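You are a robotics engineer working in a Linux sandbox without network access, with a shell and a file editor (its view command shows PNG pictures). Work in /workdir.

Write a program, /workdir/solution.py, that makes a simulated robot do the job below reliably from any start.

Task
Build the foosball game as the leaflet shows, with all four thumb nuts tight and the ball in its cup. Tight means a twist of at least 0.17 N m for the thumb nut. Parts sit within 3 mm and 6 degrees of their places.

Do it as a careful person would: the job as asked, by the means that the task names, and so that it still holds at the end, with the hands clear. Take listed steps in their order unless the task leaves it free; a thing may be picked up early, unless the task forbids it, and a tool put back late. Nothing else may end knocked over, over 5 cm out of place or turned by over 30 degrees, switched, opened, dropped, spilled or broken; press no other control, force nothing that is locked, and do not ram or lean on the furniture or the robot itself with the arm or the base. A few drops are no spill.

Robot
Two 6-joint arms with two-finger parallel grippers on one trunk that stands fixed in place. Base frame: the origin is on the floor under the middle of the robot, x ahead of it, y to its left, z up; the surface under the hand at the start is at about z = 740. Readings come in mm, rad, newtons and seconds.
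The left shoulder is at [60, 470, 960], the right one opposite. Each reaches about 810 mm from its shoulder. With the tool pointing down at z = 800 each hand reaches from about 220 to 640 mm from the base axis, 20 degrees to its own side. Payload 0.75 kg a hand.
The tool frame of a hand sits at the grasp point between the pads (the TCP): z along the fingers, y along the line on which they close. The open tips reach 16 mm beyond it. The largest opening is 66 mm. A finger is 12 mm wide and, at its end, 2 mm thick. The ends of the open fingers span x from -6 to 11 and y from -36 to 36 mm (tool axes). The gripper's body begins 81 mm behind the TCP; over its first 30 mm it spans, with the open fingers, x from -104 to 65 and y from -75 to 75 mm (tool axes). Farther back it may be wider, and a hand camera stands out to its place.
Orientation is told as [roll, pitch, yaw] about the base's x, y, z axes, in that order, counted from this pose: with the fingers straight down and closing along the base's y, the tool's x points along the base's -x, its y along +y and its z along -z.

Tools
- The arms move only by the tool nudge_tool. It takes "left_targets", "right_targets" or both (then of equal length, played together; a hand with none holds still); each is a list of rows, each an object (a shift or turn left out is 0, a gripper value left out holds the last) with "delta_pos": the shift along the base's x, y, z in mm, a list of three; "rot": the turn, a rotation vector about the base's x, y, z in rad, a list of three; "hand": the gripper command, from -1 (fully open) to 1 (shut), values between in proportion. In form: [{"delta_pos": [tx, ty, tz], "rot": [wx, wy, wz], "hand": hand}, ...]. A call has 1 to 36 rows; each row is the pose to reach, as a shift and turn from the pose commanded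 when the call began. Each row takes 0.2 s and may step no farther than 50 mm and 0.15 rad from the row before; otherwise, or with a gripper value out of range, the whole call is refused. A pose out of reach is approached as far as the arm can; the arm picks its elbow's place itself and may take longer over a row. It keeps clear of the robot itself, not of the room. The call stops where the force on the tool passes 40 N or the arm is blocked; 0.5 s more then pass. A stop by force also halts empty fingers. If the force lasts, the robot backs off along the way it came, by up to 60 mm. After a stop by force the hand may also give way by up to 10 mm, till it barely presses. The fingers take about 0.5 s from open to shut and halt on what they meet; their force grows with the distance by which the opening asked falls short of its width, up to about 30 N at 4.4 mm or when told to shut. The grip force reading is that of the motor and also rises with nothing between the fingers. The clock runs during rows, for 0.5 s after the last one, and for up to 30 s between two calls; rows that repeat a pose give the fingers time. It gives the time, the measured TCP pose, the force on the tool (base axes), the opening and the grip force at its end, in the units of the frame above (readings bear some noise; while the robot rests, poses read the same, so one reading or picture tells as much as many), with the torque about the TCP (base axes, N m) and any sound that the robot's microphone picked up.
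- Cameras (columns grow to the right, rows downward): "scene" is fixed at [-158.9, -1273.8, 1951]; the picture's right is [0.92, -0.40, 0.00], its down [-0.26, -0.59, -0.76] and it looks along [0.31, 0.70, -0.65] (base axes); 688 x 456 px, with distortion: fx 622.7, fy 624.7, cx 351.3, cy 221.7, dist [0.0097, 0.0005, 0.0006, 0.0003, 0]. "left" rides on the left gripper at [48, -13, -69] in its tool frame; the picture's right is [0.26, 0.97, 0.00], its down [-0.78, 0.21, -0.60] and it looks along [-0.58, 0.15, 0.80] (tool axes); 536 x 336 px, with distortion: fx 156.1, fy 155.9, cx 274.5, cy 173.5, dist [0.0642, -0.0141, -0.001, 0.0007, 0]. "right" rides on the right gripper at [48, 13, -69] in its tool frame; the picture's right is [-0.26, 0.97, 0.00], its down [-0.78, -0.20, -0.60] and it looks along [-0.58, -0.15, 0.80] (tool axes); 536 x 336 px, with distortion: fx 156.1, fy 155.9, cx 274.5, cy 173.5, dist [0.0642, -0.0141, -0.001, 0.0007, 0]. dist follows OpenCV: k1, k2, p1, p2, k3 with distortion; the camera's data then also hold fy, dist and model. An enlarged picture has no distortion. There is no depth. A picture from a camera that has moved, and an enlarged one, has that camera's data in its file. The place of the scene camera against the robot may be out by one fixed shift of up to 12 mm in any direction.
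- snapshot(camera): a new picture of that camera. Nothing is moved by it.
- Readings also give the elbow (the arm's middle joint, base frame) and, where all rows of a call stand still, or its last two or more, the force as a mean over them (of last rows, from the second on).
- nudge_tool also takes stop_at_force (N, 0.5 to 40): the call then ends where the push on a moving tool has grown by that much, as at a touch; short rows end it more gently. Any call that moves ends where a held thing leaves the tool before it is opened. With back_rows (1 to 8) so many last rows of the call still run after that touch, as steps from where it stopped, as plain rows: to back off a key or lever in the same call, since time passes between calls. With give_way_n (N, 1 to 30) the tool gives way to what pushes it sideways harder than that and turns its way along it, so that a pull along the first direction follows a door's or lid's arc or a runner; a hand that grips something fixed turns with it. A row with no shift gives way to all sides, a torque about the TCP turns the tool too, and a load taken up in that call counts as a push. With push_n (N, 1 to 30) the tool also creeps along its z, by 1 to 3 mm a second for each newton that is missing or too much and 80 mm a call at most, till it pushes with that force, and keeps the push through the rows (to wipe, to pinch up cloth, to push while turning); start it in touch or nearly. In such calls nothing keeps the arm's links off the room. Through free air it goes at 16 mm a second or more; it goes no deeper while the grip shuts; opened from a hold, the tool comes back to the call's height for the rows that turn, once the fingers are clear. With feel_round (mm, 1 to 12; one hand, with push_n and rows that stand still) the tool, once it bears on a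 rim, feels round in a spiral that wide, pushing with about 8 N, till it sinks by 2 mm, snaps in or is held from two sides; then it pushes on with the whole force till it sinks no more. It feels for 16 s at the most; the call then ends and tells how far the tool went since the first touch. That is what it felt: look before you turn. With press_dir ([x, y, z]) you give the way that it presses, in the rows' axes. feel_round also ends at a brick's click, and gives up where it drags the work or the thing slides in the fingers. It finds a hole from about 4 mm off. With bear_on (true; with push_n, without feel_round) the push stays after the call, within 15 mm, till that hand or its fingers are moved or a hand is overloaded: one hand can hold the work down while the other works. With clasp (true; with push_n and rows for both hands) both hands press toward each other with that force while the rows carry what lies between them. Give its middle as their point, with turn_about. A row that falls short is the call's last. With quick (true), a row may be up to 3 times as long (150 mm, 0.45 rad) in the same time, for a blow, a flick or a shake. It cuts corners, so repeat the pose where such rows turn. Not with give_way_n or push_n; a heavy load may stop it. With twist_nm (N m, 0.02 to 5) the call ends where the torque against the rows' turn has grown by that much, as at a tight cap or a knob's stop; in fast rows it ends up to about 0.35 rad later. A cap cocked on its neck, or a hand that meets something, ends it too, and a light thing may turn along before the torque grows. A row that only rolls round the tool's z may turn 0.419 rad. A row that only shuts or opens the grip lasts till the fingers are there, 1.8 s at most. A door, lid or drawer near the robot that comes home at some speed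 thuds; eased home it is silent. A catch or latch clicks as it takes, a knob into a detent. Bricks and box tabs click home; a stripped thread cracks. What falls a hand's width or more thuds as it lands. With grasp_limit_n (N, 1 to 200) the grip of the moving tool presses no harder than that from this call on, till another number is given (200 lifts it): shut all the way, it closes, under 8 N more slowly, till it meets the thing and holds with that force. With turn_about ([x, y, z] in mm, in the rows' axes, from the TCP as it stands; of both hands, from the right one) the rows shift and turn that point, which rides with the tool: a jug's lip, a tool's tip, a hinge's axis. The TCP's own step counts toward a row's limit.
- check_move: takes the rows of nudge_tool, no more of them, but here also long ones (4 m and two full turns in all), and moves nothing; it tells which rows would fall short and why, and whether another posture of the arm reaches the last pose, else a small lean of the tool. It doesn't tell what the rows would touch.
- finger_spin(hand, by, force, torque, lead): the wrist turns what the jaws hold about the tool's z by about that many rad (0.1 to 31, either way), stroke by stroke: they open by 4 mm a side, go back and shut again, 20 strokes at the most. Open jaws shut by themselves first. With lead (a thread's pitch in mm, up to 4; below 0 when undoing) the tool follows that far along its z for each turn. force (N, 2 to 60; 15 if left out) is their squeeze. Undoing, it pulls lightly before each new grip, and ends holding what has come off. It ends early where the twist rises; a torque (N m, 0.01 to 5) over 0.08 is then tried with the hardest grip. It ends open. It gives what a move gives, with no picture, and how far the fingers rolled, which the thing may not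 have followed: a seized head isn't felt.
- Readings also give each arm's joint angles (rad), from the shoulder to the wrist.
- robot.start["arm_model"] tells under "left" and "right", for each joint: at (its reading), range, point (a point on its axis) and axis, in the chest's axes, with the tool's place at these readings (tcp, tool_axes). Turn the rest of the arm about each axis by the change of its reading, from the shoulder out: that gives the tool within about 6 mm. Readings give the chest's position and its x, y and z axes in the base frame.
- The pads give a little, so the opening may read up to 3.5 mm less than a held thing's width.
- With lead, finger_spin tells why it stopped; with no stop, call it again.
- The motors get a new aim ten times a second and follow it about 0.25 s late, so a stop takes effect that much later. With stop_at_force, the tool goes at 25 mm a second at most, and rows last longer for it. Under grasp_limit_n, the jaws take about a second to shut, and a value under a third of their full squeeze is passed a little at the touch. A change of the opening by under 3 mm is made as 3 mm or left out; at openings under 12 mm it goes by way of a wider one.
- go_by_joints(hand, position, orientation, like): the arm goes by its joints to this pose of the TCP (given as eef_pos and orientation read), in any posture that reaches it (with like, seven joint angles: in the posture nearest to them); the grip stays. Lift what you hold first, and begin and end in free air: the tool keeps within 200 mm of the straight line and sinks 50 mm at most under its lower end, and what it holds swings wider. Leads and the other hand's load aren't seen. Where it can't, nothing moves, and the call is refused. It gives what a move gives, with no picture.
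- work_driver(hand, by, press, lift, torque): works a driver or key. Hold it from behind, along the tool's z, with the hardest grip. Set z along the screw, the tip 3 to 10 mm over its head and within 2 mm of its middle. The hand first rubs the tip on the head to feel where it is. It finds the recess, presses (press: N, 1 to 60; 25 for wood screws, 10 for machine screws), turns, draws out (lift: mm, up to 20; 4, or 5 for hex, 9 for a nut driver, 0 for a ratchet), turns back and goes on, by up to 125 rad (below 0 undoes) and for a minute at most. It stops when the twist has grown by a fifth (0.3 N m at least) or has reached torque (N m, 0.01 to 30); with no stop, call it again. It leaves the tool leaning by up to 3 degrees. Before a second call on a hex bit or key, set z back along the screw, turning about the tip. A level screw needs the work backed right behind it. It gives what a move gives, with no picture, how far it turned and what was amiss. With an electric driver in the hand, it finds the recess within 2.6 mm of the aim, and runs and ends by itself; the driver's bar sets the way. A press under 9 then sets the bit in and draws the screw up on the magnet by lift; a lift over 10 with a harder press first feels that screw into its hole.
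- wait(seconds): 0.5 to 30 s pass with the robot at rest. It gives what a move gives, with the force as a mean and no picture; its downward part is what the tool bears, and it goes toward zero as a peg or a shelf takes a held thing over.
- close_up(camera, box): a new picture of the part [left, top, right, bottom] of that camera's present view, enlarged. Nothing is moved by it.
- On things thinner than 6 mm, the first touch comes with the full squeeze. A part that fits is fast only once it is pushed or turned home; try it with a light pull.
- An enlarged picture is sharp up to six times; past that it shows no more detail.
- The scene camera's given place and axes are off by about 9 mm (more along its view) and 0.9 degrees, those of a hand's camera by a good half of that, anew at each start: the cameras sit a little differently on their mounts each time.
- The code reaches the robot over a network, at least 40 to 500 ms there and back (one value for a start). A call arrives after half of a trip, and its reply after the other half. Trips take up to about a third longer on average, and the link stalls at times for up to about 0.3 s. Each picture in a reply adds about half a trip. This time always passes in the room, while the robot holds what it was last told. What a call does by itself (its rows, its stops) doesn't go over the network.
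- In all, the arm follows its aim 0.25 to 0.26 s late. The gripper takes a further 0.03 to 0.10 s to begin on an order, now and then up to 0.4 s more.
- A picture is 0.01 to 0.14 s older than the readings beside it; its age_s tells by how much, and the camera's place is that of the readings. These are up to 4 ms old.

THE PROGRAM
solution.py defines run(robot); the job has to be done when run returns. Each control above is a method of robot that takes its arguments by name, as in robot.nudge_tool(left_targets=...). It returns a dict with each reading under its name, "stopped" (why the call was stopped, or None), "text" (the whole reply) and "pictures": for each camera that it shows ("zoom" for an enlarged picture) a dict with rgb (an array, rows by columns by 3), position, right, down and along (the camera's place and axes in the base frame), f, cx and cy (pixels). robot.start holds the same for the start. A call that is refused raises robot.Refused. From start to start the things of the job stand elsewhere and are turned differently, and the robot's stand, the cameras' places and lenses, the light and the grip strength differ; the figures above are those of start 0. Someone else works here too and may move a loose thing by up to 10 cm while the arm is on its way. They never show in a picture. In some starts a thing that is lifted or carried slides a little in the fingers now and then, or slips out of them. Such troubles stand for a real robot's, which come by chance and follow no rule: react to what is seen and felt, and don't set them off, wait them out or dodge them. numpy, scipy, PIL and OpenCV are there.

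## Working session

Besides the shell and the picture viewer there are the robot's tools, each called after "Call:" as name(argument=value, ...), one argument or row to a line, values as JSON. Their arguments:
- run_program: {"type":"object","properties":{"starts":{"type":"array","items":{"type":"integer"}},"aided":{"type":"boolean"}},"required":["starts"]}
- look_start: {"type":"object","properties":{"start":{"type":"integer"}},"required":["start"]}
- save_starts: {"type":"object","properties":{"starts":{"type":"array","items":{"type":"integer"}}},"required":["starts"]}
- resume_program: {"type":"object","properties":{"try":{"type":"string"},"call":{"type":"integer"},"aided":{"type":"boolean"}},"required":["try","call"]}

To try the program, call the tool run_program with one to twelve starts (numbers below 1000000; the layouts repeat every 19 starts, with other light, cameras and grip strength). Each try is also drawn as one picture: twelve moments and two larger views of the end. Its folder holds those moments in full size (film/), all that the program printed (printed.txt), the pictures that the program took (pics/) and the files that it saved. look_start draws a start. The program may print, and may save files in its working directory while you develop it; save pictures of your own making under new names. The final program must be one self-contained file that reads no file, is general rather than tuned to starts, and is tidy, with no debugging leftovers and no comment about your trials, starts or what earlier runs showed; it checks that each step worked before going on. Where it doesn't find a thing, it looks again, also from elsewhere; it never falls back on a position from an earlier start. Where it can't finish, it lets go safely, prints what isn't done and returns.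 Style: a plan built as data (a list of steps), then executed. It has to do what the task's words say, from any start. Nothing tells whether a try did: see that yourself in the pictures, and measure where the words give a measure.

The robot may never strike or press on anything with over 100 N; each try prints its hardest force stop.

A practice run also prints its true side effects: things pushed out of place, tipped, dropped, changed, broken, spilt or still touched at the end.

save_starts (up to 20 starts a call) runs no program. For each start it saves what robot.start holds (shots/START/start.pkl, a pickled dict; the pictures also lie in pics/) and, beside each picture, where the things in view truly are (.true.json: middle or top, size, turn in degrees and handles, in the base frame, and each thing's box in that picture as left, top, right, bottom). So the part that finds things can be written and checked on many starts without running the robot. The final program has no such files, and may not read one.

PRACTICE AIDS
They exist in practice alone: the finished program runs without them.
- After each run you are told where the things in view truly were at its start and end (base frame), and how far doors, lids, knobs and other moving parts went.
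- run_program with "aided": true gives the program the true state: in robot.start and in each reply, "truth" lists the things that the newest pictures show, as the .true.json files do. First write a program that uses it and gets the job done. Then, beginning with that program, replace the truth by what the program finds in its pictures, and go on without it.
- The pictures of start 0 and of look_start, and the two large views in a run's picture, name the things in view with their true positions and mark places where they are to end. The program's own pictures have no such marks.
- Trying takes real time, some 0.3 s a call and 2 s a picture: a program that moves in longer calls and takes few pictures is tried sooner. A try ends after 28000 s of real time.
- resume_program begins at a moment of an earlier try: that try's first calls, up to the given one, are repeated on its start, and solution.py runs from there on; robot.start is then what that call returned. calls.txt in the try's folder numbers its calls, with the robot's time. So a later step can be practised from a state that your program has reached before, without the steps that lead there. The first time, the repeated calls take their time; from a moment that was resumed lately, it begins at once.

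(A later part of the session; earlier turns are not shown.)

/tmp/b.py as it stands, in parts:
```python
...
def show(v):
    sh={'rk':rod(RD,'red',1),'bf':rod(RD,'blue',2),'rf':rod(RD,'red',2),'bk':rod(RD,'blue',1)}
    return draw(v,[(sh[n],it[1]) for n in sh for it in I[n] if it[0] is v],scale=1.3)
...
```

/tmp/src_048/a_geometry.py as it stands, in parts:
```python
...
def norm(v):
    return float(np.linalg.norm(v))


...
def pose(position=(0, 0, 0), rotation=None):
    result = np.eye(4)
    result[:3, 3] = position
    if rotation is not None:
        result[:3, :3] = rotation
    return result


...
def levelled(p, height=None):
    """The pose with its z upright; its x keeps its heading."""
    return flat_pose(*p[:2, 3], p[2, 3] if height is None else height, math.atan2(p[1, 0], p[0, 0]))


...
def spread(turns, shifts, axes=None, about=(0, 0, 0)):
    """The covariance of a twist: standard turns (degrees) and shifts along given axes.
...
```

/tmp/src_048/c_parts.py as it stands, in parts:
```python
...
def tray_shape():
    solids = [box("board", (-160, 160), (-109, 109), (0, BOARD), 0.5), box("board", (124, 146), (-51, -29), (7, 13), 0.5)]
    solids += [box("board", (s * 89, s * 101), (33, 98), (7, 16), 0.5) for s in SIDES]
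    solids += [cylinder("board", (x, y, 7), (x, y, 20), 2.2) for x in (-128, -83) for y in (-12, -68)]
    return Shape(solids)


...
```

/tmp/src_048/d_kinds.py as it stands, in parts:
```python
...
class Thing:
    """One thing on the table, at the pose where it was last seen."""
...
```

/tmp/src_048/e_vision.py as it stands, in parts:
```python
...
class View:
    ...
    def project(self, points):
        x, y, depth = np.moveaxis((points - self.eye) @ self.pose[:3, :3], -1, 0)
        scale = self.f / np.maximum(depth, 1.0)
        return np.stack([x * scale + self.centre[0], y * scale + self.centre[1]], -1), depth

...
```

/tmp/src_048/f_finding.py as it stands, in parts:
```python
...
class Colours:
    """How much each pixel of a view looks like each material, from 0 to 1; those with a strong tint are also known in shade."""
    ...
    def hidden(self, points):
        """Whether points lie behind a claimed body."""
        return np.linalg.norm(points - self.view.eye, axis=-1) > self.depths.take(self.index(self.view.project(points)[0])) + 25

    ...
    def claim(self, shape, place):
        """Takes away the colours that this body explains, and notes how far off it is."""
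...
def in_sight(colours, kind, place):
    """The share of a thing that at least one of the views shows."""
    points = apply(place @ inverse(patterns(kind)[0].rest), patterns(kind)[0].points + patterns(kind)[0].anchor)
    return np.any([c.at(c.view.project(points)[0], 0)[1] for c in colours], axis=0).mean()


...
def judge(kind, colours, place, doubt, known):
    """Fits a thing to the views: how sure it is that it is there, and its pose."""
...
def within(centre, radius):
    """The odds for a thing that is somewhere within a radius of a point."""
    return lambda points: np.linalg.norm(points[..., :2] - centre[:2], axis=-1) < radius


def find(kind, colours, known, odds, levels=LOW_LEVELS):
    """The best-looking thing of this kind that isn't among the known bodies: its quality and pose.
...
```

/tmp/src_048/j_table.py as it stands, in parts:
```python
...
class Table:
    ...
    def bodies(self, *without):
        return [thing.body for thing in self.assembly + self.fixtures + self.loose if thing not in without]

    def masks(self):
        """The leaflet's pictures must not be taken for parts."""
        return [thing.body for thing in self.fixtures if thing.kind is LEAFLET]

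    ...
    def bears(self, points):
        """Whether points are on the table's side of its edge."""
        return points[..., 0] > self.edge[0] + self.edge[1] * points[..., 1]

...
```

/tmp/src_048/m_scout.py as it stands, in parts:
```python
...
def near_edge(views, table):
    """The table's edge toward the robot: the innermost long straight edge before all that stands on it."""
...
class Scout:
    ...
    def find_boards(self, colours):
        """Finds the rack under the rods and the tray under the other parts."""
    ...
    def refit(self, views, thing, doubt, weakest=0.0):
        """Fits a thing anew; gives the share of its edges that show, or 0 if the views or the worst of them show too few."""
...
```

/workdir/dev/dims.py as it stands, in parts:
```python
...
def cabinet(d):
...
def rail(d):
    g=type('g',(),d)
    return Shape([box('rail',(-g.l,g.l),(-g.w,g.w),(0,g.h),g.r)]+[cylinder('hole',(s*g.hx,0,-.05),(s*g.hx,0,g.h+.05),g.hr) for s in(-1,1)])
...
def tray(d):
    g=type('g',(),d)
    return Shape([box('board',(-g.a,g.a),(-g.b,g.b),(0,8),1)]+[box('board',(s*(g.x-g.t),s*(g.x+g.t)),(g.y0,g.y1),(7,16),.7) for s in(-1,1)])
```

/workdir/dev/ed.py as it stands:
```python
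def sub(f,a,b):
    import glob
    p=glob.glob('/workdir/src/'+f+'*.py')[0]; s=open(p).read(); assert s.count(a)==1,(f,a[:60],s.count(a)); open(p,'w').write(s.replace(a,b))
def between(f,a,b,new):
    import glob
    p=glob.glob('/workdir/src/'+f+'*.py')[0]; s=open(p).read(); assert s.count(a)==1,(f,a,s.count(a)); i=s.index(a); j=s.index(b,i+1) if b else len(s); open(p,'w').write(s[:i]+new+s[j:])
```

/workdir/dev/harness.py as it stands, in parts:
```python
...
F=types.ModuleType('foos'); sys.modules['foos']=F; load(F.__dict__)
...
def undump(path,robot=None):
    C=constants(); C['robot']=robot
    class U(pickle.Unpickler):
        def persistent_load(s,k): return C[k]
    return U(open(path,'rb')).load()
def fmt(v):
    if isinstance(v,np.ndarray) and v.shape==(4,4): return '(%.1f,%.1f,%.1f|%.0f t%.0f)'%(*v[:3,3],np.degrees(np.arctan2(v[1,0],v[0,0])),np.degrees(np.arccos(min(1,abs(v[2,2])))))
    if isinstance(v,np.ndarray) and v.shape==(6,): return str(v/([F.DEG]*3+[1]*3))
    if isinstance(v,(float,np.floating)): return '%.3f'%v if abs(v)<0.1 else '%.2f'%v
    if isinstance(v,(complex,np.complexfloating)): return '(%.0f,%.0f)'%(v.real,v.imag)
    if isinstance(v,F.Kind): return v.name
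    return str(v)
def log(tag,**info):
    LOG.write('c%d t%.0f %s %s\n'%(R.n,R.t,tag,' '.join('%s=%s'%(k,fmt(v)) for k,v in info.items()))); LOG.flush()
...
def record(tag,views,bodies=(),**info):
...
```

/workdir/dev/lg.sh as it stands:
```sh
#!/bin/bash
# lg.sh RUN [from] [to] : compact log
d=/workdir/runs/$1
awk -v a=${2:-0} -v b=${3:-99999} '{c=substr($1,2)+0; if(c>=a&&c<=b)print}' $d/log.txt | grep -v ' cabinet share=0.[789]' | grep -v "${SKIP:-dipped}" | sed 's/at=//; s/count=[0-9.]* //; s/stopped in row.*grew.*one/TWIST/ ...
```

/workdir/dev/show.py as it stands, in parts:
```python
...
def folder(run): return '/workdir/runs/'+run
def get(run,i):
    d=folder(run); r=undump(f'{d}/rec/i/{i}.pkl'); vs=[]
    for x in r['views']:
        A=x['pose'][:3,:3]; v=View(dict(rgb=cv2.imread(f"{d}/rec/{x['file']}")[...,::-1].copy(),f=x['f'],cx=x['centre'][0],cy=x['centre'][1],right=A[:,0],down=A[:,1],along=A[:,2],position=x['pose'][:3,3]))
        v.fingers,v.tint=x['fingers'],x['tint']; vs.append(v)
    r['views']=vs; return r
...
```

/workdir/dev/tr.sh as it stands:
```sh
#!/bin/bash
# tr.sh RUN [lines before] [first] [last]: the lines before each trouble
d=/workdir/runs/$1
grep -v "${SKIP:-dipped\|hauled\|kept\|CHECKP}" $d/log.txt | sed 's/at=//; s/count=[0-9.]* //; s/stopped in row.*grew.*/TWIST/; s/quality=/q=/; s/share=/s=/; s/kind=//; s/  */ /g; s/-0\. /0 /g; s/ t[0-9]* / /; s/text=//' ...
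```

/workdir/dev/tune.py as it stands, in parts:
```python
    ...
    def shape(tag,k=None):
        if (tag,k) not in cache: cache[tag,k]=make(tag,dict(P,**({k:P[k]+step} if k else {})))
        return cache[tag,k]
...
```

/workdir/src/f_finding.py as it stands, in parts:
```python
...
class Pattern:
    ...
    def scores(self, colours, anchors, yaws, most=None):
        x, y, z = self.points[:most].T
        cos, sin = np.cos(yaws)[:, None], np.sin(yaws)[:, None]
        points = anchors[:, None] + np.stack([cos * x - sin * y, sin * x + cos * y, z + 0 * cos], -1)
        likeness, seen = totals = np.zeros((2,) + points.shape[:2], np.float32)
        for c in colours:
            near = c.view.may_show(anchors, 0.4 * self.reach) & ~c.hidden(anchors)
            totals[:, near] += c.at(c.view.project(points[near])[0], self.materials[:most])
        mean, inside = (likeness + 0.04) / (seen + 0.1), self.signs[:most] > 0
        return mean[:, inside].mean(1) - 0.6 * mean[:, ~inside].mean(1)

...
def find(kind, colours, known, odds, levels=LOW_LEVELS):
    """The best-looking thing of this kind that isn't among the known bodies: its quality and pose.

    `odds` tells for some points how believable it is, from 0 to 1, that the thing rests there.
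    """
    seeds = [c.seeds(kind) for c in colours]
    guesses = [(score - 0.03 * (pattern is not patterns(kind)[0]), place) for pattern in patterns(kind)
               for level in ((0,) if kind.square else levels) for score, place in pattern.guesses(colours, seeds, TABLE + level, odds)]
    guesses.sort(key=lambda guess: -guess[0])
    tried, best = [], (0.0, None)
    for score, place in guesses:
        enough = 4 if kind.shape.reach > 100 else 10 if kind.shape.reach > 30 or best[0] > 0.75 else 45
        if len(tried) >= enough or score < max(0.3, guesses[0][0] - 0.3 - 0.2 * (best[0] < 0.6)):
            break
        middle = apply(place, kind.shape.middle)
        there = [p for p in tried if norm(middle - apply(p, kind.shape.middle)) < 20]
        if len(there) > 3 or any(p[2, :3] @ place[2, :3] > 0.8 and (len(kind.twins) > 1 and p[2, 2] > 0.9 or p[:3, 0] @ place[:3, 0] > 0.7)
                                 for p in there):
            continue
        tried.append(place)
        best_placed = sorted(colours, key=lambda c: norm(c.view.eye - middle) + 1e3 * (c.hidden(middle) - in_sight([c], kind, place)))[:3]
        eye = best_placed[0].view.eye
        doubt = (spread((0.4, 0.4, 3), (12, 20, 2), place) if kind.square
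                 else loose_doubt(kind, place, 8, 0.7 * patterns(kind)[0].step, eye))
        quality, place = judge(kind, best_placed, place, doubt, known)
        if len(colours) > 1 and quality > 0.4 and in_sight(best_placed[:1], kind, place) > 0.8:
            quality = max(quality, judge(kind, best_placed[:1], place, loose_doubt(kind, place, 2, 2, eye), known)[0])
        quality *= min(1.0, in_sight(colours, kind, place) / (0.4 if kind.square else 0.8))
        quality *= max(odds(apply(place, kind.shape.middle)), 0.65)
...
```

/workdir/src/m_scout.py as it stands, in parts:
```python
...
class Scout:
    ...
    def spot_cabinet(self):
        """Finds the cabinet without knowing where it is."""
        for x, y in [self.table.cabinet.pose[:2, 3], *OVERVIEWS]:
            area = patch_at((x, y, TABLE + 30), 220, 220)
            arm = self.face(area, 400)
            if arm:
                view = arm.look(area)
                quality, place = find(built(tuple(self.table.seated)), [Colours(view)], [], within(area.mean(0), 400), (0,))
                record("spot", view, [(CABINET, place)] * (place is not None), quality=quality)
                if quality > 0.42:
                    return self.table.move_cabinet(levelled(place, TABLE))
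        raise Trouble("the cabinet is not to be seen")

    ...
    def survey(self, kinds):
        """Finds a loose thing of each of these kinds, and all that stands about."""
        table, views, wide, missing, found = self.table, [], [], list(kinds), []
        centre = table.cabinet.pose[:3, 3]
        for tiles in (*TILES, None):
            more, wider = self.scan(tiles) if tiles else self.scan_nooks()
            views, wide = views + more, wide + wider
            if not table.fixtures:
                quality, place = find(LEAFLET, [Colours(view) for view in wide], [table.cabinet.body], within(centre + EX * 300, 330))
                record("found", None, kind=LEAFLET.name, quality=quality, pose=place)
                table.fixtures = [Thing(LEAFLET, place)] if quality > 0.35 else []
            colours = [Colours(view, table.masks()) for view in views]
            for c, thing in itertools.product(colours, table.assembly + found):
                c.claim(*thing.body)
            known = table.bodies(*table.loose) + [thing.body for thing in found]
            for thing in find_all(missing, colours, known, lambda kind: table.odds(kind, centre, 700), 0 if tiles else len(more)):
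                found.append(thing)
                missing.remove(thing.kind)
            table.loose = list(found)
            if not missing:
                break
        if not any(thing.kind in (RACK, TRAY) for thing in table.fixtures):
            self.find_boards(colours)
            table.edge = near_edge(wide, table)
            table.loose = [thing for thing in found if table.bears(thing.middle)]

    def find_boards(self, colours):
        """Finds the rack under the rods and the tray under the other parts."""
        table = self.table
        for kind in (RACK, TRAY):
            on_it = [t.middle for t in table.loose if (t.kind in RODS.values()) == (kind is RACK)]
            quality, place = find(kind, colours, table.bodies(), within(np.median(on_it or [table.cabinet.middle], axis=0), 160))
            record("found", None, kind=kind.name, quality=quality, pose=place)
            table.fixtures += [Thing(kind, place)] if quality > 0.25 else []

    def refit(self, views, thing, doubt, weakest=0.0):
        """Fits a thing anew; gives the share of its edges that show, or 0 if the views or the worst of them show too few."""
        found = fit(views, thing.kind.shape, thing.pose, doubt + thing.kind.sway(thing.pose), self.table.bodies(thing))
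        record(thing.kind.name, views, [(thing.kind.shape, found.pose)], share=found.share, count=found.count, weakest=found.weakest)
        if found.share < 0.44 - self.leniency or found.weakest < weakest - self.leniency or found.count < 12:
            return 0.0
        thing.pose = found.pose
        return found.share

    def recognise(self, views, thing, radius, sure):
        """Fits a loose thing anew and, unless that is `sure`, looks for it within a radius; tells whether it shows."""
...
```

View /tmp/m.png

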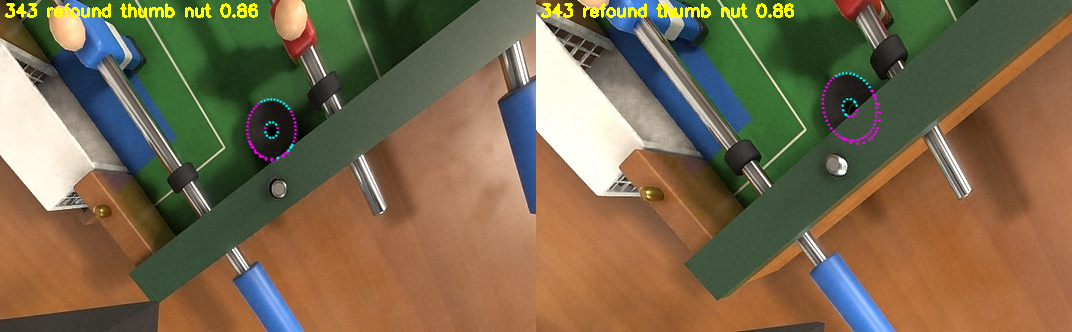

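```bash
cd /workdir; grep " found \| edge " runs/048_start16/log.txt | sed 's/kind=//; s/quality/q/; s/pose=//' | cut -c1-100 | head -34;  SKIP='dipped|hauled|reviewed|stroke|wring' W=150 dev/tr.sh 048_start16 6 1 2 | grep -v "reviewed\|tile"
```

```text
c62 t118 found leaflet q=0.67 (802.8,65.2,741.9|-9 t0)
c62 t118 found thumb nut q=0.94 (467.3,-172.7,744.6|-3 t7)
c62 t118 found thumb nut q=0.93 (409.1,-289.7,738.3|-8 t10)
c62 t118 found thumb nut q=0.92 (436.9,-231.0,746.4|-7 t19)
c62 t118 found rail q=0.92 (577.3,-91.3,754.3|-5 t2)
c62 t118 found rail q=0.91 (573.4,-135.4,753.8|-5 t0)
c62 t118 found goal q=0.90 (544.8,-186.2,746.1|84 t2)
c62 t118 found thumb nut q=0.87 (481.2,-234.8,746.5|-10 t21)
c62 t118 found goal q=0.83 (518.2,-292.3,748.8|-178 t11)
c62 t118 found blue keeper rod q=0.80 (563.9,400.0,798.3|174 t9)
c62 t118 found blue score bar q=0.77 (685.7,-274.7,747.4|43 t5)
c62 t118 found red forward rod q=0.77 (570.2,451.0,797.6|-6 t0)
c62 t118 found red keeper rod q=0.75 (582.1,554.0,797.0|-6 t8)
c62 t118 found blue forward rod q=0.74 (575.6,502.9,798.0|174 t0)
c62 t118 found ball q=0.73 (532.7,-225.3,756.9|-7 t1)
c62 t118 found red score bar q=0.70 (606.2,-225.6,749.1|-97 t13)
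c62 t118 found rack q=0.74 (571.6,475.5,737.9|-7 t1)
c62 t118 found tray q=0.54 (561.4,-249.0,738.7|-5 t0)
c62 t118 edge line=[343.   0.] score=0.49 top=0.56
c1224 #350 kept thumb nut q=0.000 (404.8,-286.1,763.4|-8 t2)
c1224 #351 refound thumb nut q=0.77 (407.7,-323.9,738.1|-6 t3)
c1224 leg arm=right cost=3.36 last=False start=(406.3,-325.2,765.3|84 t6) end=(361.0,-5.6,758.8|-88 t9)
c1228 #352 thumb nut s=0.79 weakest=0.80 (407.8,-325.3,737.7|-7 t2)
c1228 trouble no hand can bring a thumb nut to its seat
--
c1241 #355 kept thumb nut q=0.82 (408.9,-325.6,737.8|-6 t3)
c1241 leg arm=right cost=3.37 last=False start=(408.1,-323.5,765.2|-81 t7) end=(361.3,-5.6,758.8|-103 t9)
c1245 #356 thumb nut s=0.76 weakest=0.75 (407.9,-324.6,737.2|-6 t1)
c1245 trouble no hand can bring a thumb nut to its seat
--
```

View /workdir/runs/048_start16/film.png

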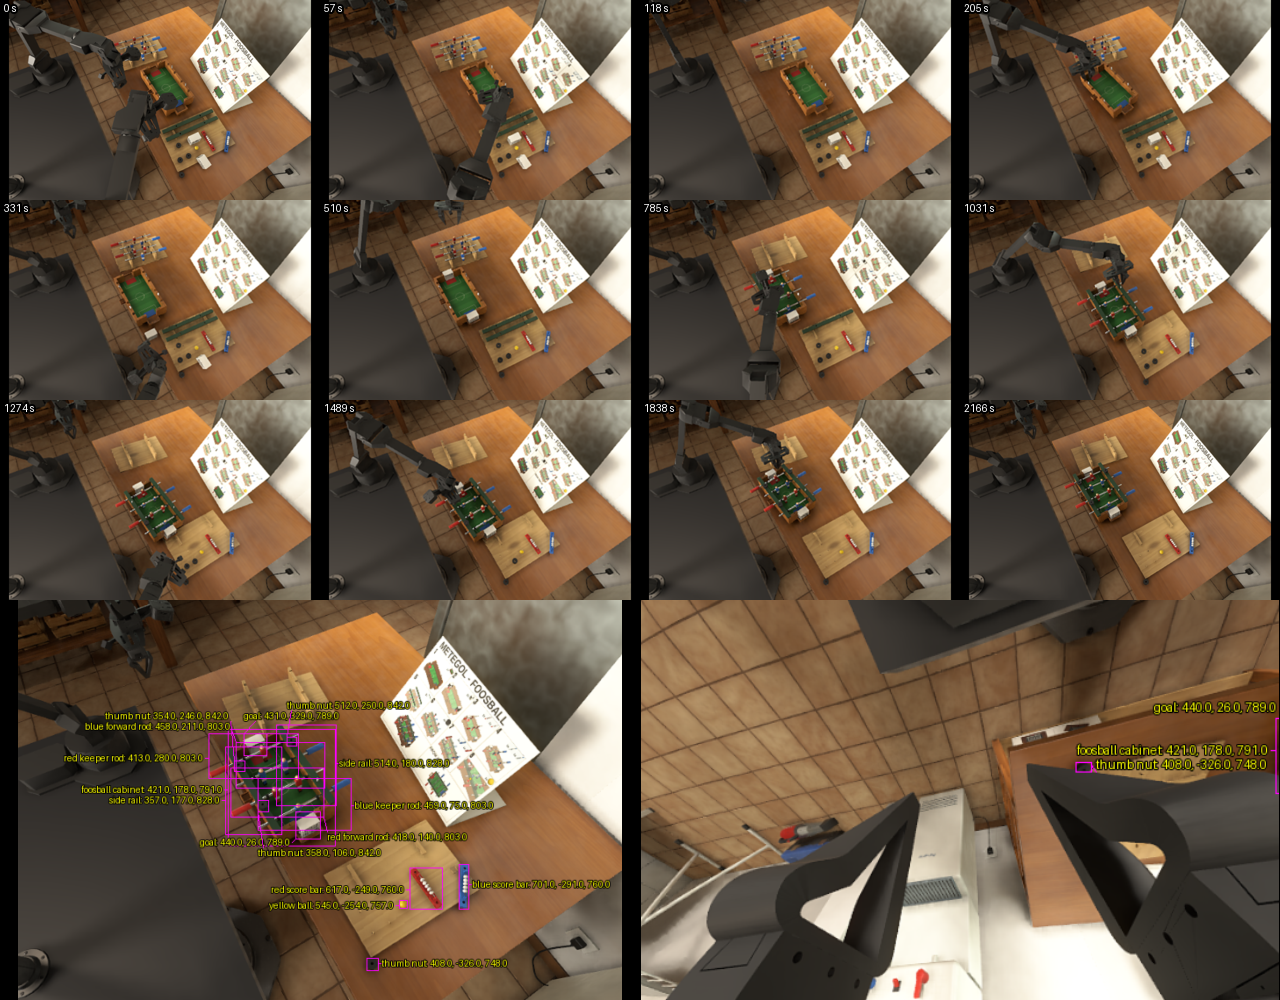

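```bash
cd /workdir; SKIP='dipped|hauled' W=120 dev/lg.sh 048_start16 62 260 | grep "pull\|kept\|refound\|series" | sed 's/shift=.*gone/gone/' | head -24; echo; grep -h " found \(kind=\(tray\|red score\|ball\)\)\|\(kept\|refound\) kind=\(red score\|ball\|goal\|rail\)" runs/048_start21/log.txt | sed 's/kind=//; s/quality/q/; s/pose=//' | cut -c1-100 | head -40
```

```text
c62 t118 series total=67.22 series=[[0, 150, 3], [2, 180, 5], [0, 180, 4]]
c75 t168 pull pin=0 gone=[-25.71 13.29 0.14] opening=5.20 to=(555.1,155.5,740.0|-89 t0)
c76 t168 series total=63.65 series=[[0, 180, 4], [3, 180, 5]]
c80 t175 pull pin=0 gone=[-29.65 -1.72 -0.15] opening=5.20 to=(530.7,158.8,740.0|-85 t0)
c81 t175 series total=63.27 series=[[0, 210, 4], [2, 150, 6]]
c85 t182 pull pin=0 gone=[-27.44 -16.95 -0.24] opening=5.20 to=(509.7,152.5,740.0|-78 t0)
c86 t182 series total=63.30 series=[[0, 150, 3], [6, 180, 5]]
c90 t189 pull pin=0 gone=[-25.67 14.6 -0.04] opening=5.20 to=(485.1,169.0,740.0|-77 t0)
c91 t189 series total=63.31 series=[[0, 150, 1], [6, 180, 5]]
c93 t194 pull pin=0 gone=[-11.15 5.98 -0.1 ] opening=5.20 to=(473.7,174.0,740.0|-77 t0)
c94 t194 series total=63.69 series=[[0, 0, 1], [2, 180, 5]]
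c96 t198 pull pin=0 gone=[16.24 3.84 -1.38] opening=5.20 to=(487.6,173.8,740.0|-80 t0)
c97 t198 series total=62.69 series=[[2, 180, 5]]
c112 t218 pull pin=2 gone=[-28.93 1.69 0.28] opening=5.20 to=(465.1,170.8,740.0|-84 t0)
c113 t218 series total=62.87 series=[[2, 150, 2], [1, 210, 2]]
c117 t225 pull pin=2 gone=[-25.67 13.95 -0.14] opening=5.20 to=(448.6,175.9,740.0|-91 t0)
c118 t225 series total=63.02 series=[[2, 240, 2], [7, 120, 1]]
c122 t232 pull pin=2 gone=[-15.75 -25.52 -1.49] opening=5.20 to=(432.0,151.2,740.0|-90 t0)
c123 t232 series total=62.84 series=[[7, 120, 1]]
c137 t258 pull pin=7 gone=[-8.96 9.29 -0.03] opening=5.00 to=(424.6,162.4,740.0|-91 t0)
c138 t258 series total=59.57 series=[]
c148 t279 #39 kept goal q=0.87 (545.2,-188.0,749.9|85 t2)
c148 t279 #40 kept thumb nut q=0.93 (466.7,-172.8,745.1|-2 t3)
c148 t279 #41 kept ball q=0.79 (534.5,-225.9,755.6|-8 t2)

c61 t94 found ball q=0.90 (529.3,-315.2,756.7|-7 t0)
c61 t94 found red score bar q=0.72 (438.8,-308.0,747.4|-97 t10)
c61 t94 found tray q=0.25 (412.6,-273.7,739.9|38 t0)
c136 t225 #34 kept goal q=0.87 at=(378.5,-267.7,751.0|-96 t1)
c191 t306 #55 kept goal q=0.87 at=(371.0,-333.0,749.5|-97 t1)
c417 t660 #136 kept rail q=0.91 at=(406.2,-217.6,754.9|-6 t0)
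c417 t660 #137 kept rail q=0.83 at=(411.4,-174.5,754.4|-6 t4)
c655 t996 #178 kept rail q=0.90 at=(411.0,-174.4,755.3|-7 t4)
c677 t1031 #182 kept rail q=0.92 at=(411.4,-173.6,754.7|173 t7)
c780 t1162 #208 kept ball q=0.000 at=(529.3,-315.2,756.7|-7 t0)
c780 t1162 #209 refound ball q=0.030 at=(529.3,-315.2,756.7|-7 t0)
c780 t1162 #213 kept red score bar q=0.33 at=(452.6,-323.2,745.5|-88 t27)
c780 t1162 #214 refound red score bar q=0.78 at=(453.1,-351.7,745.8|-87 t5)
c915 t1357 #253 kept ball q=0.002 at=(514.4,-315.4,759.4|-7 t0)
c915 t1357 #254 refound ball q=0.032 at=(514.4,-315.4,759.4|-7 t0)
c915 t1357 #257 kept red score bar q=0.65 at=(453.3,-352.3,749.0|-86 t1)
c915 t1357 #258 refound red score bar q=0.68 at=(453.3,-352.3,749.0|-86 t1)
c1097 t1607 found ball q=0.92 (543.4,-345.6,754.8|-7 t0)
c1097 t1607 found red score bar q=0.76 (453.2,-352.4,746.1|93 t7)
c1311 t1893 #352 kept ball q=0.000 at=(543.4,-345.6,754.8|-7 t0)
c1311 t1893 #353 refound ball q=0.030 at=(543.4,-345.6,754.8|-7 t0)
c1311 t1893 #354 kept red score bar q=0.29 at=(441.2,-372.0,743.1|92 t22)
c1311 t1893 #355 refound red score bar q=0.74 at=(439.6,-410.6,747.6|-88 t6)
c1399 t2014 found ball q=0.89 (533.0,-407.7,755.4|-7 t1)
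c1399 t2014 found red score bar q=0.73 (443.5,-411.8,746.2|-85 t7)
```

```bash
cd /workdir; for r in runs/048_start*; do echo -n "${r#runs/048_} "; grep -h " found kind=\(tray\|rack\|leaflet\)" $r/log.txt | head -3 | sed 's/.*kind=//; s/quality=//; s/pose=//' | tr '\n' ' '; echo; done; grep -n "def tray_shape" -A14 src/c_parts.py; sed -n 1,48p src/e_vision.py | grep -n "COLOURS\|LOOKS\|SHADED"; grep -n "COLOURS = " -B2 -A16 src/b_solids.py
```

```text
start14 leaflet 0.68 (703.2,43.9,742.8|0 t0) rack 0.63 (461.0,343.7,738.1|-19 t1) tray 0.45 (581.8,-277.8,738.6|0 t1) 
start15 leaflet 0.59 (717.9,-35.4,741.0|12 t0) rack 0.76 (460.8,419.2,735.5|-9 t1) tray 0.86 (448.8,-230.6,741.3|-0 t1) 
start16 leaflet 0.67 (802.8,65.2,741.9|-9 t0) rack 0.74 (571.6,475.5,737.9|-7 t1) tray 0.54 (561.4,-249.0,738.7|-5 t0) 
start17 leaflet 0.18 (889.9,173.6,737.3|-32 t0) rack 0.78 (550.1,411.5,735.8|12 t1) tray 0.83 (543.0,-226.0,738.9|-3 t0) 
start18 leaflet 0.67 (755.1,22.1,742.7|-3 t0) rack 0.76 (488.0,297.1,739.0|12 t1) tray 0.77 (502.6,-320.6,741.1|5 t0) 
start19 leaflet 0.71 (652.4,-58.6,742.4|-4 t0) rack 0.69 (389.9,300.4,739.7|0 t1) tray 0.80 (397.9,-329.2,739.5|-0 t0) 
start21 leaflet 0.64 (654.8,43.7,742.5|0 t0) rack 0.65 (393.9,356.1,737.6|11 t1) tray 0.25 (412.6,-273.7,739.9|38 t0) 
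start23 leaflet 0.57 (704.7,4.8,742.1|3 t0) rack 0.67 (443.7,284.9,740.9|1 t1) tray 0.83 (450.8,-330.2,739.0|0 t0) 
start25 leaflet 0.76 (654.6,58.9,741.8|-3 t0) rack 0.78 (379.5,348.9,736.0|-6 t1) tray 0.72 (399.7,-281.6,740.3|0 t0) 
start28 leaflet 0.63 (800.1,-29.7,741.6|-0 t0) rack 0.68 (560.5,315.6,736.8|2 t1) tray 0.80 (545.5,-331.8,740.3|-1 t0) 
86:def tray_shape():
87-    solids = [box("board", (-160, 160), (-109, 109), (0, BOARD), 0.5), box("board", (124, 146), (-51, -29), (7, 13), 0.5)]
88-    solids += [box("board", (s * 89, s * 101), (33, 98), (7, 16), 0.5) for s in SIDES]
89-    solids += [cylinder("board", (x, y, 7), (x, y, 20), 2.2) for x in (-128, -83) for y in (-12, -68)]
90-    return Shape(solids)
91-
92-
93-def rack_shape():
94-    return Shape([box("board", (-160, 160), (-108, 108), (0, BOARD), 0.5)]
95-                 + [box("board", (s * 71, s * 81), (-100, 100), (7, 61), 0.5) for s in SIDES])
96-
97-
98-def leaflet_shape():
99-    """It faces -x and leans back on a flat foot; the origin is under its lower edge."""
100-    return Shape([hull("white", [(x + d, y, z) for x, z in ((0, 1), (140, 266)) for y in (-210, 210) for d in (0, 4)]),
10:LOOKS, SHADED = (features(light * np.array(list(COLOURS.values()))) for light in (1.0, 0.5))
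2-# ---------------------------------------------------------------- solids
3-
4:COLOURS = {
5-    "table": (146, 94, 57), "wood": (150, 95, 52), "board": (156, 122, 72), "pitch": (48, 100, 44),
6-    "red": (165, 48, 42), "blue": (64, 97, 155), "white": (230, 220, 203), "black": (50, 47, 43),
7-    "rail": (54, 66, 48), "steel": (150, 143, 133), "brass": (150, 108, 30), "yellow": (202, 165, 43),
8-    "skin": (225, 170, 130), "finger": (54, 52, 50), "net": (165, 155, 140), "hole": (16, 15, 14), "bore": (16, 15, 14)}
9-MATERIAL = {name: index for index, name in enumerate(COLOURS)}
10-FACES = 26
11-SAMPLE_STEP = 1.5
12-CORNER, SIDE, RING, LINE = range(4)
13-
14-
15-class Solid:
16-    """A convex piece: its planes, and samples of the edges that a picture may show of it.
17-
18-    An edge sample is a row: point, tangent, two normals, radius of the rounding, kind, number.
19-    """
20-
```

```bash
cd /workdir; cat > dev/t_boards.py <<'E'
"""replays the board search on recorded first surveys"""
import sys; A=sys.argv[1:]; sys.argv=['x']; exec(open('/workdir/dev/show.py').read().split("if __name__")[0])
import re
F.record=lambda *a,**k:None
for run in A[0].split(','):
    L=open(folder(run)+'/log.txt').read().split('CHECKPOINT')[0]; ck=min(int(x.split('ck')[-1][:-4]) for x in glob.glob(folder(run)+'/ck*'))
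    b=undump(folder(run)+'/ck%d.pkl'%ck); T=b.table; T.phantoms=[]
    T.fixtures=[t for t in T.fixtures if t.kind is LEAFLET]
    views=[get(run,int(i))['views'][0] for i in re.findall(r'#(\d+) tile',L)]
    colours=[Colours(v,T.masks()) for v in views]
    for c in colours:
        for t in [T.cabinet]+T.loose: c.claim(*t.body)
    out=[]; F.record=lambda tag,*a,**k: out.append('%s %.2f %s'%(k['kind'],k['quality'],fmt(k['pose']))) if tag=='found' else None
    b.find_boards(colours); print(run,' '.join(out),flush=True)
E
python3 - <<'E'
exec(open('/workdir/dev/ed.py').read())
sub('f_','& ~c.hidden(anchors)\n','& ~(c.hidden(anchors) & (self.reach < 60))\n')
sub('f_','''1e3 * (c.hidden(middle) - in_sight([c], kind, place)))[:3]''','''1e3 * (small * c.hidden(middle) - in_sight([c], kind, place)))[:3]''')
sub('f_','''    tried, best = [], (0.0, None)
''','''    tried, best, small = [], (0.0, None), kind.shape.reach < 60
''')
E
python3 dev/t_boards.py 048_start14,048_start16,048_start21,048_start25
```

```text
048_start14 rack 0.64 (461.1,343.7,738.5|-19 t1) tray 0.45 (578.4,-277.8,738.9|0 t1)
048_start16 rack 0.75 (571.7,479.3,738.7|-7 t1) tray 0.56 (565.2,-209.5,738.4|-6 t0)
048_start21 rack 0.64 (392.7,358.5,739.7|12 t1) tray 0.77 (400.2,-261.6,740.1|-6 t0)
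048_start25 rack 0.77 (379.5,348.9,735.6|-6 t1) tray 0.45 (399.7,-342.6,740.1|-0 t0)
```

```bash
cd /workdir; cat > /tmp/t5.py <<'E'
import sys; sys.argv=['x']; exec(open('/workdir/dev/show.py').read().split("if __name__")[0])
import re
ims=[]
for run in ('048_start14','048_start16','048_start25'):
    L=open(folder(run)+'/log.txt').read().split('CHECKPOINT')[0]
    views=[get(run,int(i))['views'][0] for i in re.findall(r'#(\d+) tile',L)]
    v=min(views,key=lambda v:norm(v.project(np.array([480,-270,745.]))[0]-(268,130))); c=Colours(v)
    best=c.maps.argmax(-1); pal=np.array([(255,0,0),(255,128,0),(255,255,255),(0,128,0)]+[(60,60,60)]*6+[(0,255,255),(255,255,0),(255,0,255)]+[(60,60,60)]*4,np.uint8)
    ims+=[v.rgb,np.repeat((c.maps[...,TRAY.key]*255).astype(np.uint8)[...,None],3,2),pal[best]]
im=np.vstack([np.hstack(ims[k:k+3]) for k in (0,3,6)]); cv2.imwrite('/tmp/m.png',cv2.resize(im[...,::-1],None,fx=0.75,fy=0.75,interpolation=cv2.INTER_AREA))
E
python3 /tmp/t5.py
```

```text
(no output)
```

View /tmp/m.png

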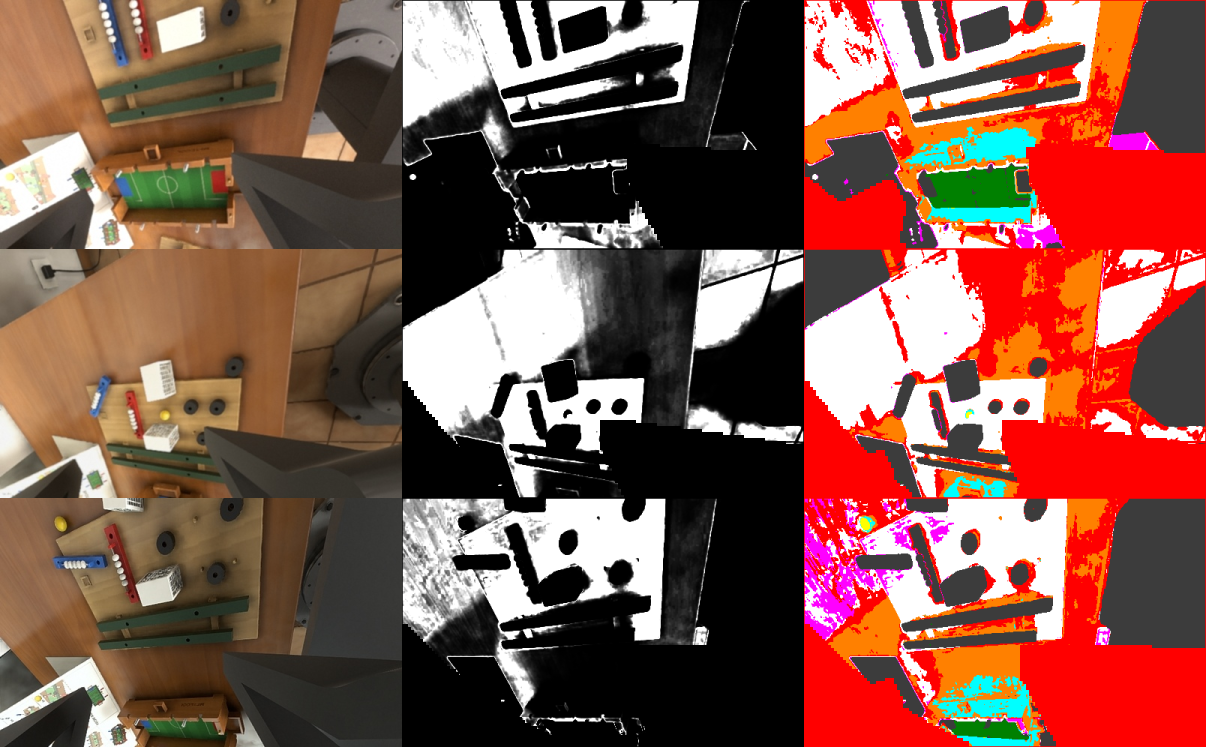

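```bash
cd /workdir; python3 - <<'E'
exec(open('/workdir/dev/ed.py').read())
between('m_','    def find_boards(','    def refit(','''    def find_boards(self, colours):
        """Finds the rack under the rods and the tray under the other parts.

        Glare on the table can pass for a board, so the rails on their rests give further guesses for the tray.
        """
        table = self.table
        rails = [levelled(place, TABLE) for thing in table.loose if thing.kind is RAIL for place in thing.pose @ RAIL.twins]
        for kind, hints in ((RACK, []), (TRAY, [rail @ pose(-EY * y) for rail in rails for y in RAIL_RESTS if rail[0, 0] > 0.7])):
            hints += [thing.pose for thing in table.fixtures if thing.kind is kind]
            table.fixtures = [thing for thing in table.fixtures if thing.kind is not kind]
            on_it = [t.middle for t in table.loose if (t.kind in RODS.values()) == (kind is RACK)]
            middle, known = np.median(on_it + [hint[:3, 3] for hint in hints] or [table.cabinet.middle], axis=0), table.bodies()
            nearest = sorted(colours, key=lambda c: norm(c.view.eye - middle) - 1e3 * in_sight([c], kind, pose(middle)))[:3]
            offers = [judge(kind, nearest, hint, spread((0.4, 0.4, 2), (8, 8, 2), hint), known) for hint in hints]
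            quality, place = max(offers + [find(kind, colours, known, within(middle, 160))], key=lambda offer: offer[0])
            record("found", None, kind=kind.name, quality=quality, pose=place)
            table.fixtures += [Thing(kind, place)] if quality > 0.25 else []

''')
sub('m_','''        if not any(thing.kind in (RACK, TRAY) for thing in table.fixtures):
            self.find_boards(colours)
            table.edge = near_edge(wide, table)
            table.loose = [thing for thing in found if table.bears(thing.middle)]
''','''        self.find_boards(colours)
        if not table.seated:
            table.edge = near_edge(wide, table)
            table.loose = [thing for thing in found if table.bears(thing.middle)]
''')
sub('c_','def tray_shape():','RAIL_RESTS = (43.0, 87.0)\n\n\ndef tray_shape():')
E
python3 dev/t_boards.py 048_start14,048_start16,048_start21,048_start25,048_start17,048_start18,048_start19,048_start28; SKIP='dipped\|hauled\|stroke\|wring\|tile\|nook' W=150 dev/tr.sh 048_start17 9 1 3
```

```text
048_start14 rack 0.64 (461.1,343.7,738.5|-19 t1) tray 0.71 (454.3,-278.3,739.7|0 t0)
048_start16 rack 0.75 (571.7,479.3,738.7|-7 t1) tray 0.74 (567.9,-179.3,738.7|-5 t0)
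048_start21 rack 0.64 (392.7,358.5,739.7|12 t1) tray 0.77 (400.2,-261.6,740.1|-6 t0)
048_start25 rack 0.77 (379.5,348.9,735.6|-6 t1) tray 0.70 (399.7,-281.6,740.5|0 t0)
048_start17 rack 0.76 (549.8,412.9,735.5|11 t1) tray 0.83 (543.3,-226.8,739.1|-3 t0)
048_start18 rack 0.68 (488.7,297.5,739.0|13 t1) tray 0.77 (502.1,-320.7,739.6|4 t0)
048_start19 rack 0.71 (389.7,306.6,739.1|0 t1) tray 0.81 (397.9,-329.2,739.5|-0 t0)
048_start28 rack 0.66 (560.2,318.8,738.0|2 t1) tray 0.83 (545.8,-332.5,738.6|-1 t0)
c166 dip aim=[0. 0. 0.] tried=[0.37 0.28 0.01] height=0.25
c167 peck height=-2.15 offset=[0.1 0.09 0. ]
c169 #48 goal s=0.97 weakest=0.97 (334.4,97.0,771.4|-179 t1)
c169 #49 cabinet s=0.81 (486.2,97.7,740.2|1 t0)
c169 seen height=-1.87 offset=[ 0.01 -1.36 0. ]
c176 #50 cabinet s=0.85 (486.3,97.9,739.6|1 t0)
c179 #51 cabinet s=0.78 (486.6,98.3,739.5|1 t0)
c179 #52 goal s=0.74 weakest=0.54 (336.0,95.7,766.4|-178 t6)
c179 seated miss=[[-1.1, 0.5, 3.0], [-1.2, 1.0, -0.2]]
c179 trouble the goal is not in its seat
--
c624 seated miss=[[0.1, 0.3, 0.2], [0.1, 0.7, 1.2]]
c624 CHECKPOINT done=4 cpu=177
c624 series total=48.77 series=[]
c626 #166 cabinet s=0.84 (446.5,101.3,739.2|90 t0)
c626 reviewed goal s=0.36 shows=False
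c629 #167 cabinet s=0.76 (446.3,100.9,739.9|90 t0)
c632 #168 cabinet s=0.75 (447.1,101.7,739.9|90 t0)
c632 #169 goal s=0.36 weakest=0.28 (449.9,-45.8,762.4|-90 t5)
c632 seated miss=[[0.0, 0.0, 0.0], [0.0, 0.0, 0.0]]
c632 trouble the goal has left its seat
--
c657 series total=48.45 series=[]
c662 #176 cabinet s=0.83 (441.6,71.2,739.7|92 t0)
c662 reviewed goal s=0.80 shows=True
c662 reviewed red forward rod s=0.77 shows=True
c662 reviewed red keeper rod s=0.80 shows=True
c666 #177 kept goal q=0.000 (456.5,-60.0,743.6|-86 t10)
c666 #178 refound goal q=0.34 (461.7,-106.1,781.9|-176 t89)
c670 #179 kept goal q=0.056 (447.5,-56.6,764.5|-93 t10)
c670 #180 refound goal q=0.097 (641.1,-159.7,820.6|-1 t77)
c670 trouble the goal is not where it was
--
```

```bash
cd /workdir; SKIP='dipped|hauled|stroke|wring|tile|nook|cabinet|series|pull' W=130 dev/lg.sh 048_start17 150 625 | grep "goal\|seen\|seated\|trouble\|CHECK" | head -50; python3 dev/show.py 048_start17 52,169 0.6
```

```text
c150 t251 #44 goal s=0.97 weakest=0.96 (333.6,96.5,829.8|-179 t1)
c157 t260 #46 goal s=0.97 weakest=0.96 (333.0,97.7,819.0|-179 t0)
c157 t260 seen height=-2.83 offset=[ 1.36 -1.4 0. ]
c169 t277 #48 goal s=0.97 weakest=0.97 (334.4,97.0,771.4|-179 t1)
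c169 t277 seen height=-1.87 offset=[ 0.01 -1.36 0. ]
c179 t287 #52 goal s=0.74 weakest=0.54 (336.0,95.7,766.4|-178 t6)
c179 t287 seated miss=[[-1.1, 0.5, 3.0], [-1.2, 1.0, -0.2]]
c179 t287 trouble text=the goal is not in its seat
c191 t305 #56 goal s=0.77 weakest=0.76 (337.4,96.4,766.2|-180 t8)
c191 t305 seated miss=[[-2.8, 0.4, 3.4], [-3.1, 0.3, -0.9]]
c197 t319 #58 kept goal q=0.83 (337.7,96.4,768.8|-178 t9)
c199 t322 #59 goal s=0.68 weakest=0.69 (338.9,95.8,768.1|-177 t7)
c201 t328 #61 goal s=0.91 weakest=0.91 (338.9,96.4,766.9|-179 t13)
c206 t334 #63 goal s=0.72 weakest=0.65 (337.3,96.5,775.7|-179 t6)
c211 t339 #64 goal s=0.86 weakest=0.84 (337.7,96.2,767.3|-179 t7)
c216 t342 #65 goal s=0.85 weakest=0.80 (337.8,96.1,767.3|-179 t8)
c224 t350 #66 goal s=0.89 weakest=0.88 (339.8,97.6,795.1|-178 t9)
c227 t353 #67 goal s=0.86 weakest=0.83 (339.4,92.7,848.5|-180 t1)
c230 t354 #69 goal s=0.87 weakest=0.84 (333.6,99.0,829.6|-180 t0)
c235 t361 #71 goal s=0.87 weakest=0.86 (334.6,97.1,817.7|-179 t0)
c235 t361 seen height=-4.64 offset=[ 0.55 -0.41 0. ]
c242 t368 #73 goal s=0.94 weakest=0.93 (336.4,96.5,768.7|-179 t0)
c242 t368 seen height=-5.20 offset=[-1.45 -0.17 0. ]
c252 t379 #77 goal s=0.79 weakest=0.67 (335.3,96.6,764.5|-179 t1)
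c252 t379 seated miss=[[-1.1, -0.3, -0.2], [-1.1, -0.1, -0.8]]
c252 t379 CHECKPOINT done=1 cpu=92
c454 t636 reviewed goal s=0.79 shows=True
c459 t645 #106 kept goal q=0.69 (520.2,-234.5,748.9|-93 t1)
c459 t645 #107 refound goal q=0.75 (520.1,-235.6,748.9|87 t2)
c461 t652 #108 goal s=0.83 weakest=0.83 (521.5,-235.0,749.4|87 t0)
c463 t659 #110 goal s=0.87 weakest=0.87 (522.0,-237.0,749.2|87 t5)
c468 t669 #112 goal s=0.89 weakest=0.82 (521.1,-234.7,748.7|-93 t0)
c478 t681 #113 goal s=0.84 weakest=0.81 (519.0,-234.8,776.8|-93 t1)
c481 t686 #114 goal s=0.88 weakest=0.88 (417.5,27.5,789.4|-165 t1)
c491 t697 #115 kept goal q=0.79 (424.2,27.4,768.6|-167 t1)
c491 t697 #116 refound goal q=0.82 (424.2,27.4,768.6|-167 t1)
c494 t711 #117 goal s=0.84 weakest=0.85 (425.6,27.7,769.4|-167 t0)
c496 t717 #119 goal s=0.88 weakest=0.89 (423.9,27.7,768.8|-167 t1)
c501 t723 #121 goal s=0.86 weakest=0.85 (425.0,27.5,769.4|-167 t1)
c509 t732 #122 goal s=0.78 weakest=0.78 (424.8,27.2,797.3|-168 t0)
c513 t741 #123 goal s=0.74 weakest=0.74 (445.2,253.5,844.0|90 t1)
c516 t742 #125 goal s=0.74 weakest=0.75 (445.3,253.5,831.7|90 t1)
c521 t748 #127 goal s=0.78 weakest=0.78 (446.9,254.0,817.2|90 t0)
c521 t748 seen height=-4.88 offset=[ 0.17 -0.43 0. ]
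c532 t764 #129 goal s=0.79 weakest=0.76 (446.6,253.9,771.0|90 t0)
c532 t764 seen height=-2.57 offset=[ 0.11 -0.6 0 ]
c542 t775 #133 goal s=0.77 weakest=0.64 (447.6,253.9,764.2|90 t1)
c542 t775 seated miss=[[-0.3, -0.7, -0.6], [-0.3, -0.5, -1.0]]
c542 t775 CHECKPOINT done=2 cpu=152
c544 t784 reviewed goal s=0.77 shows=True
```

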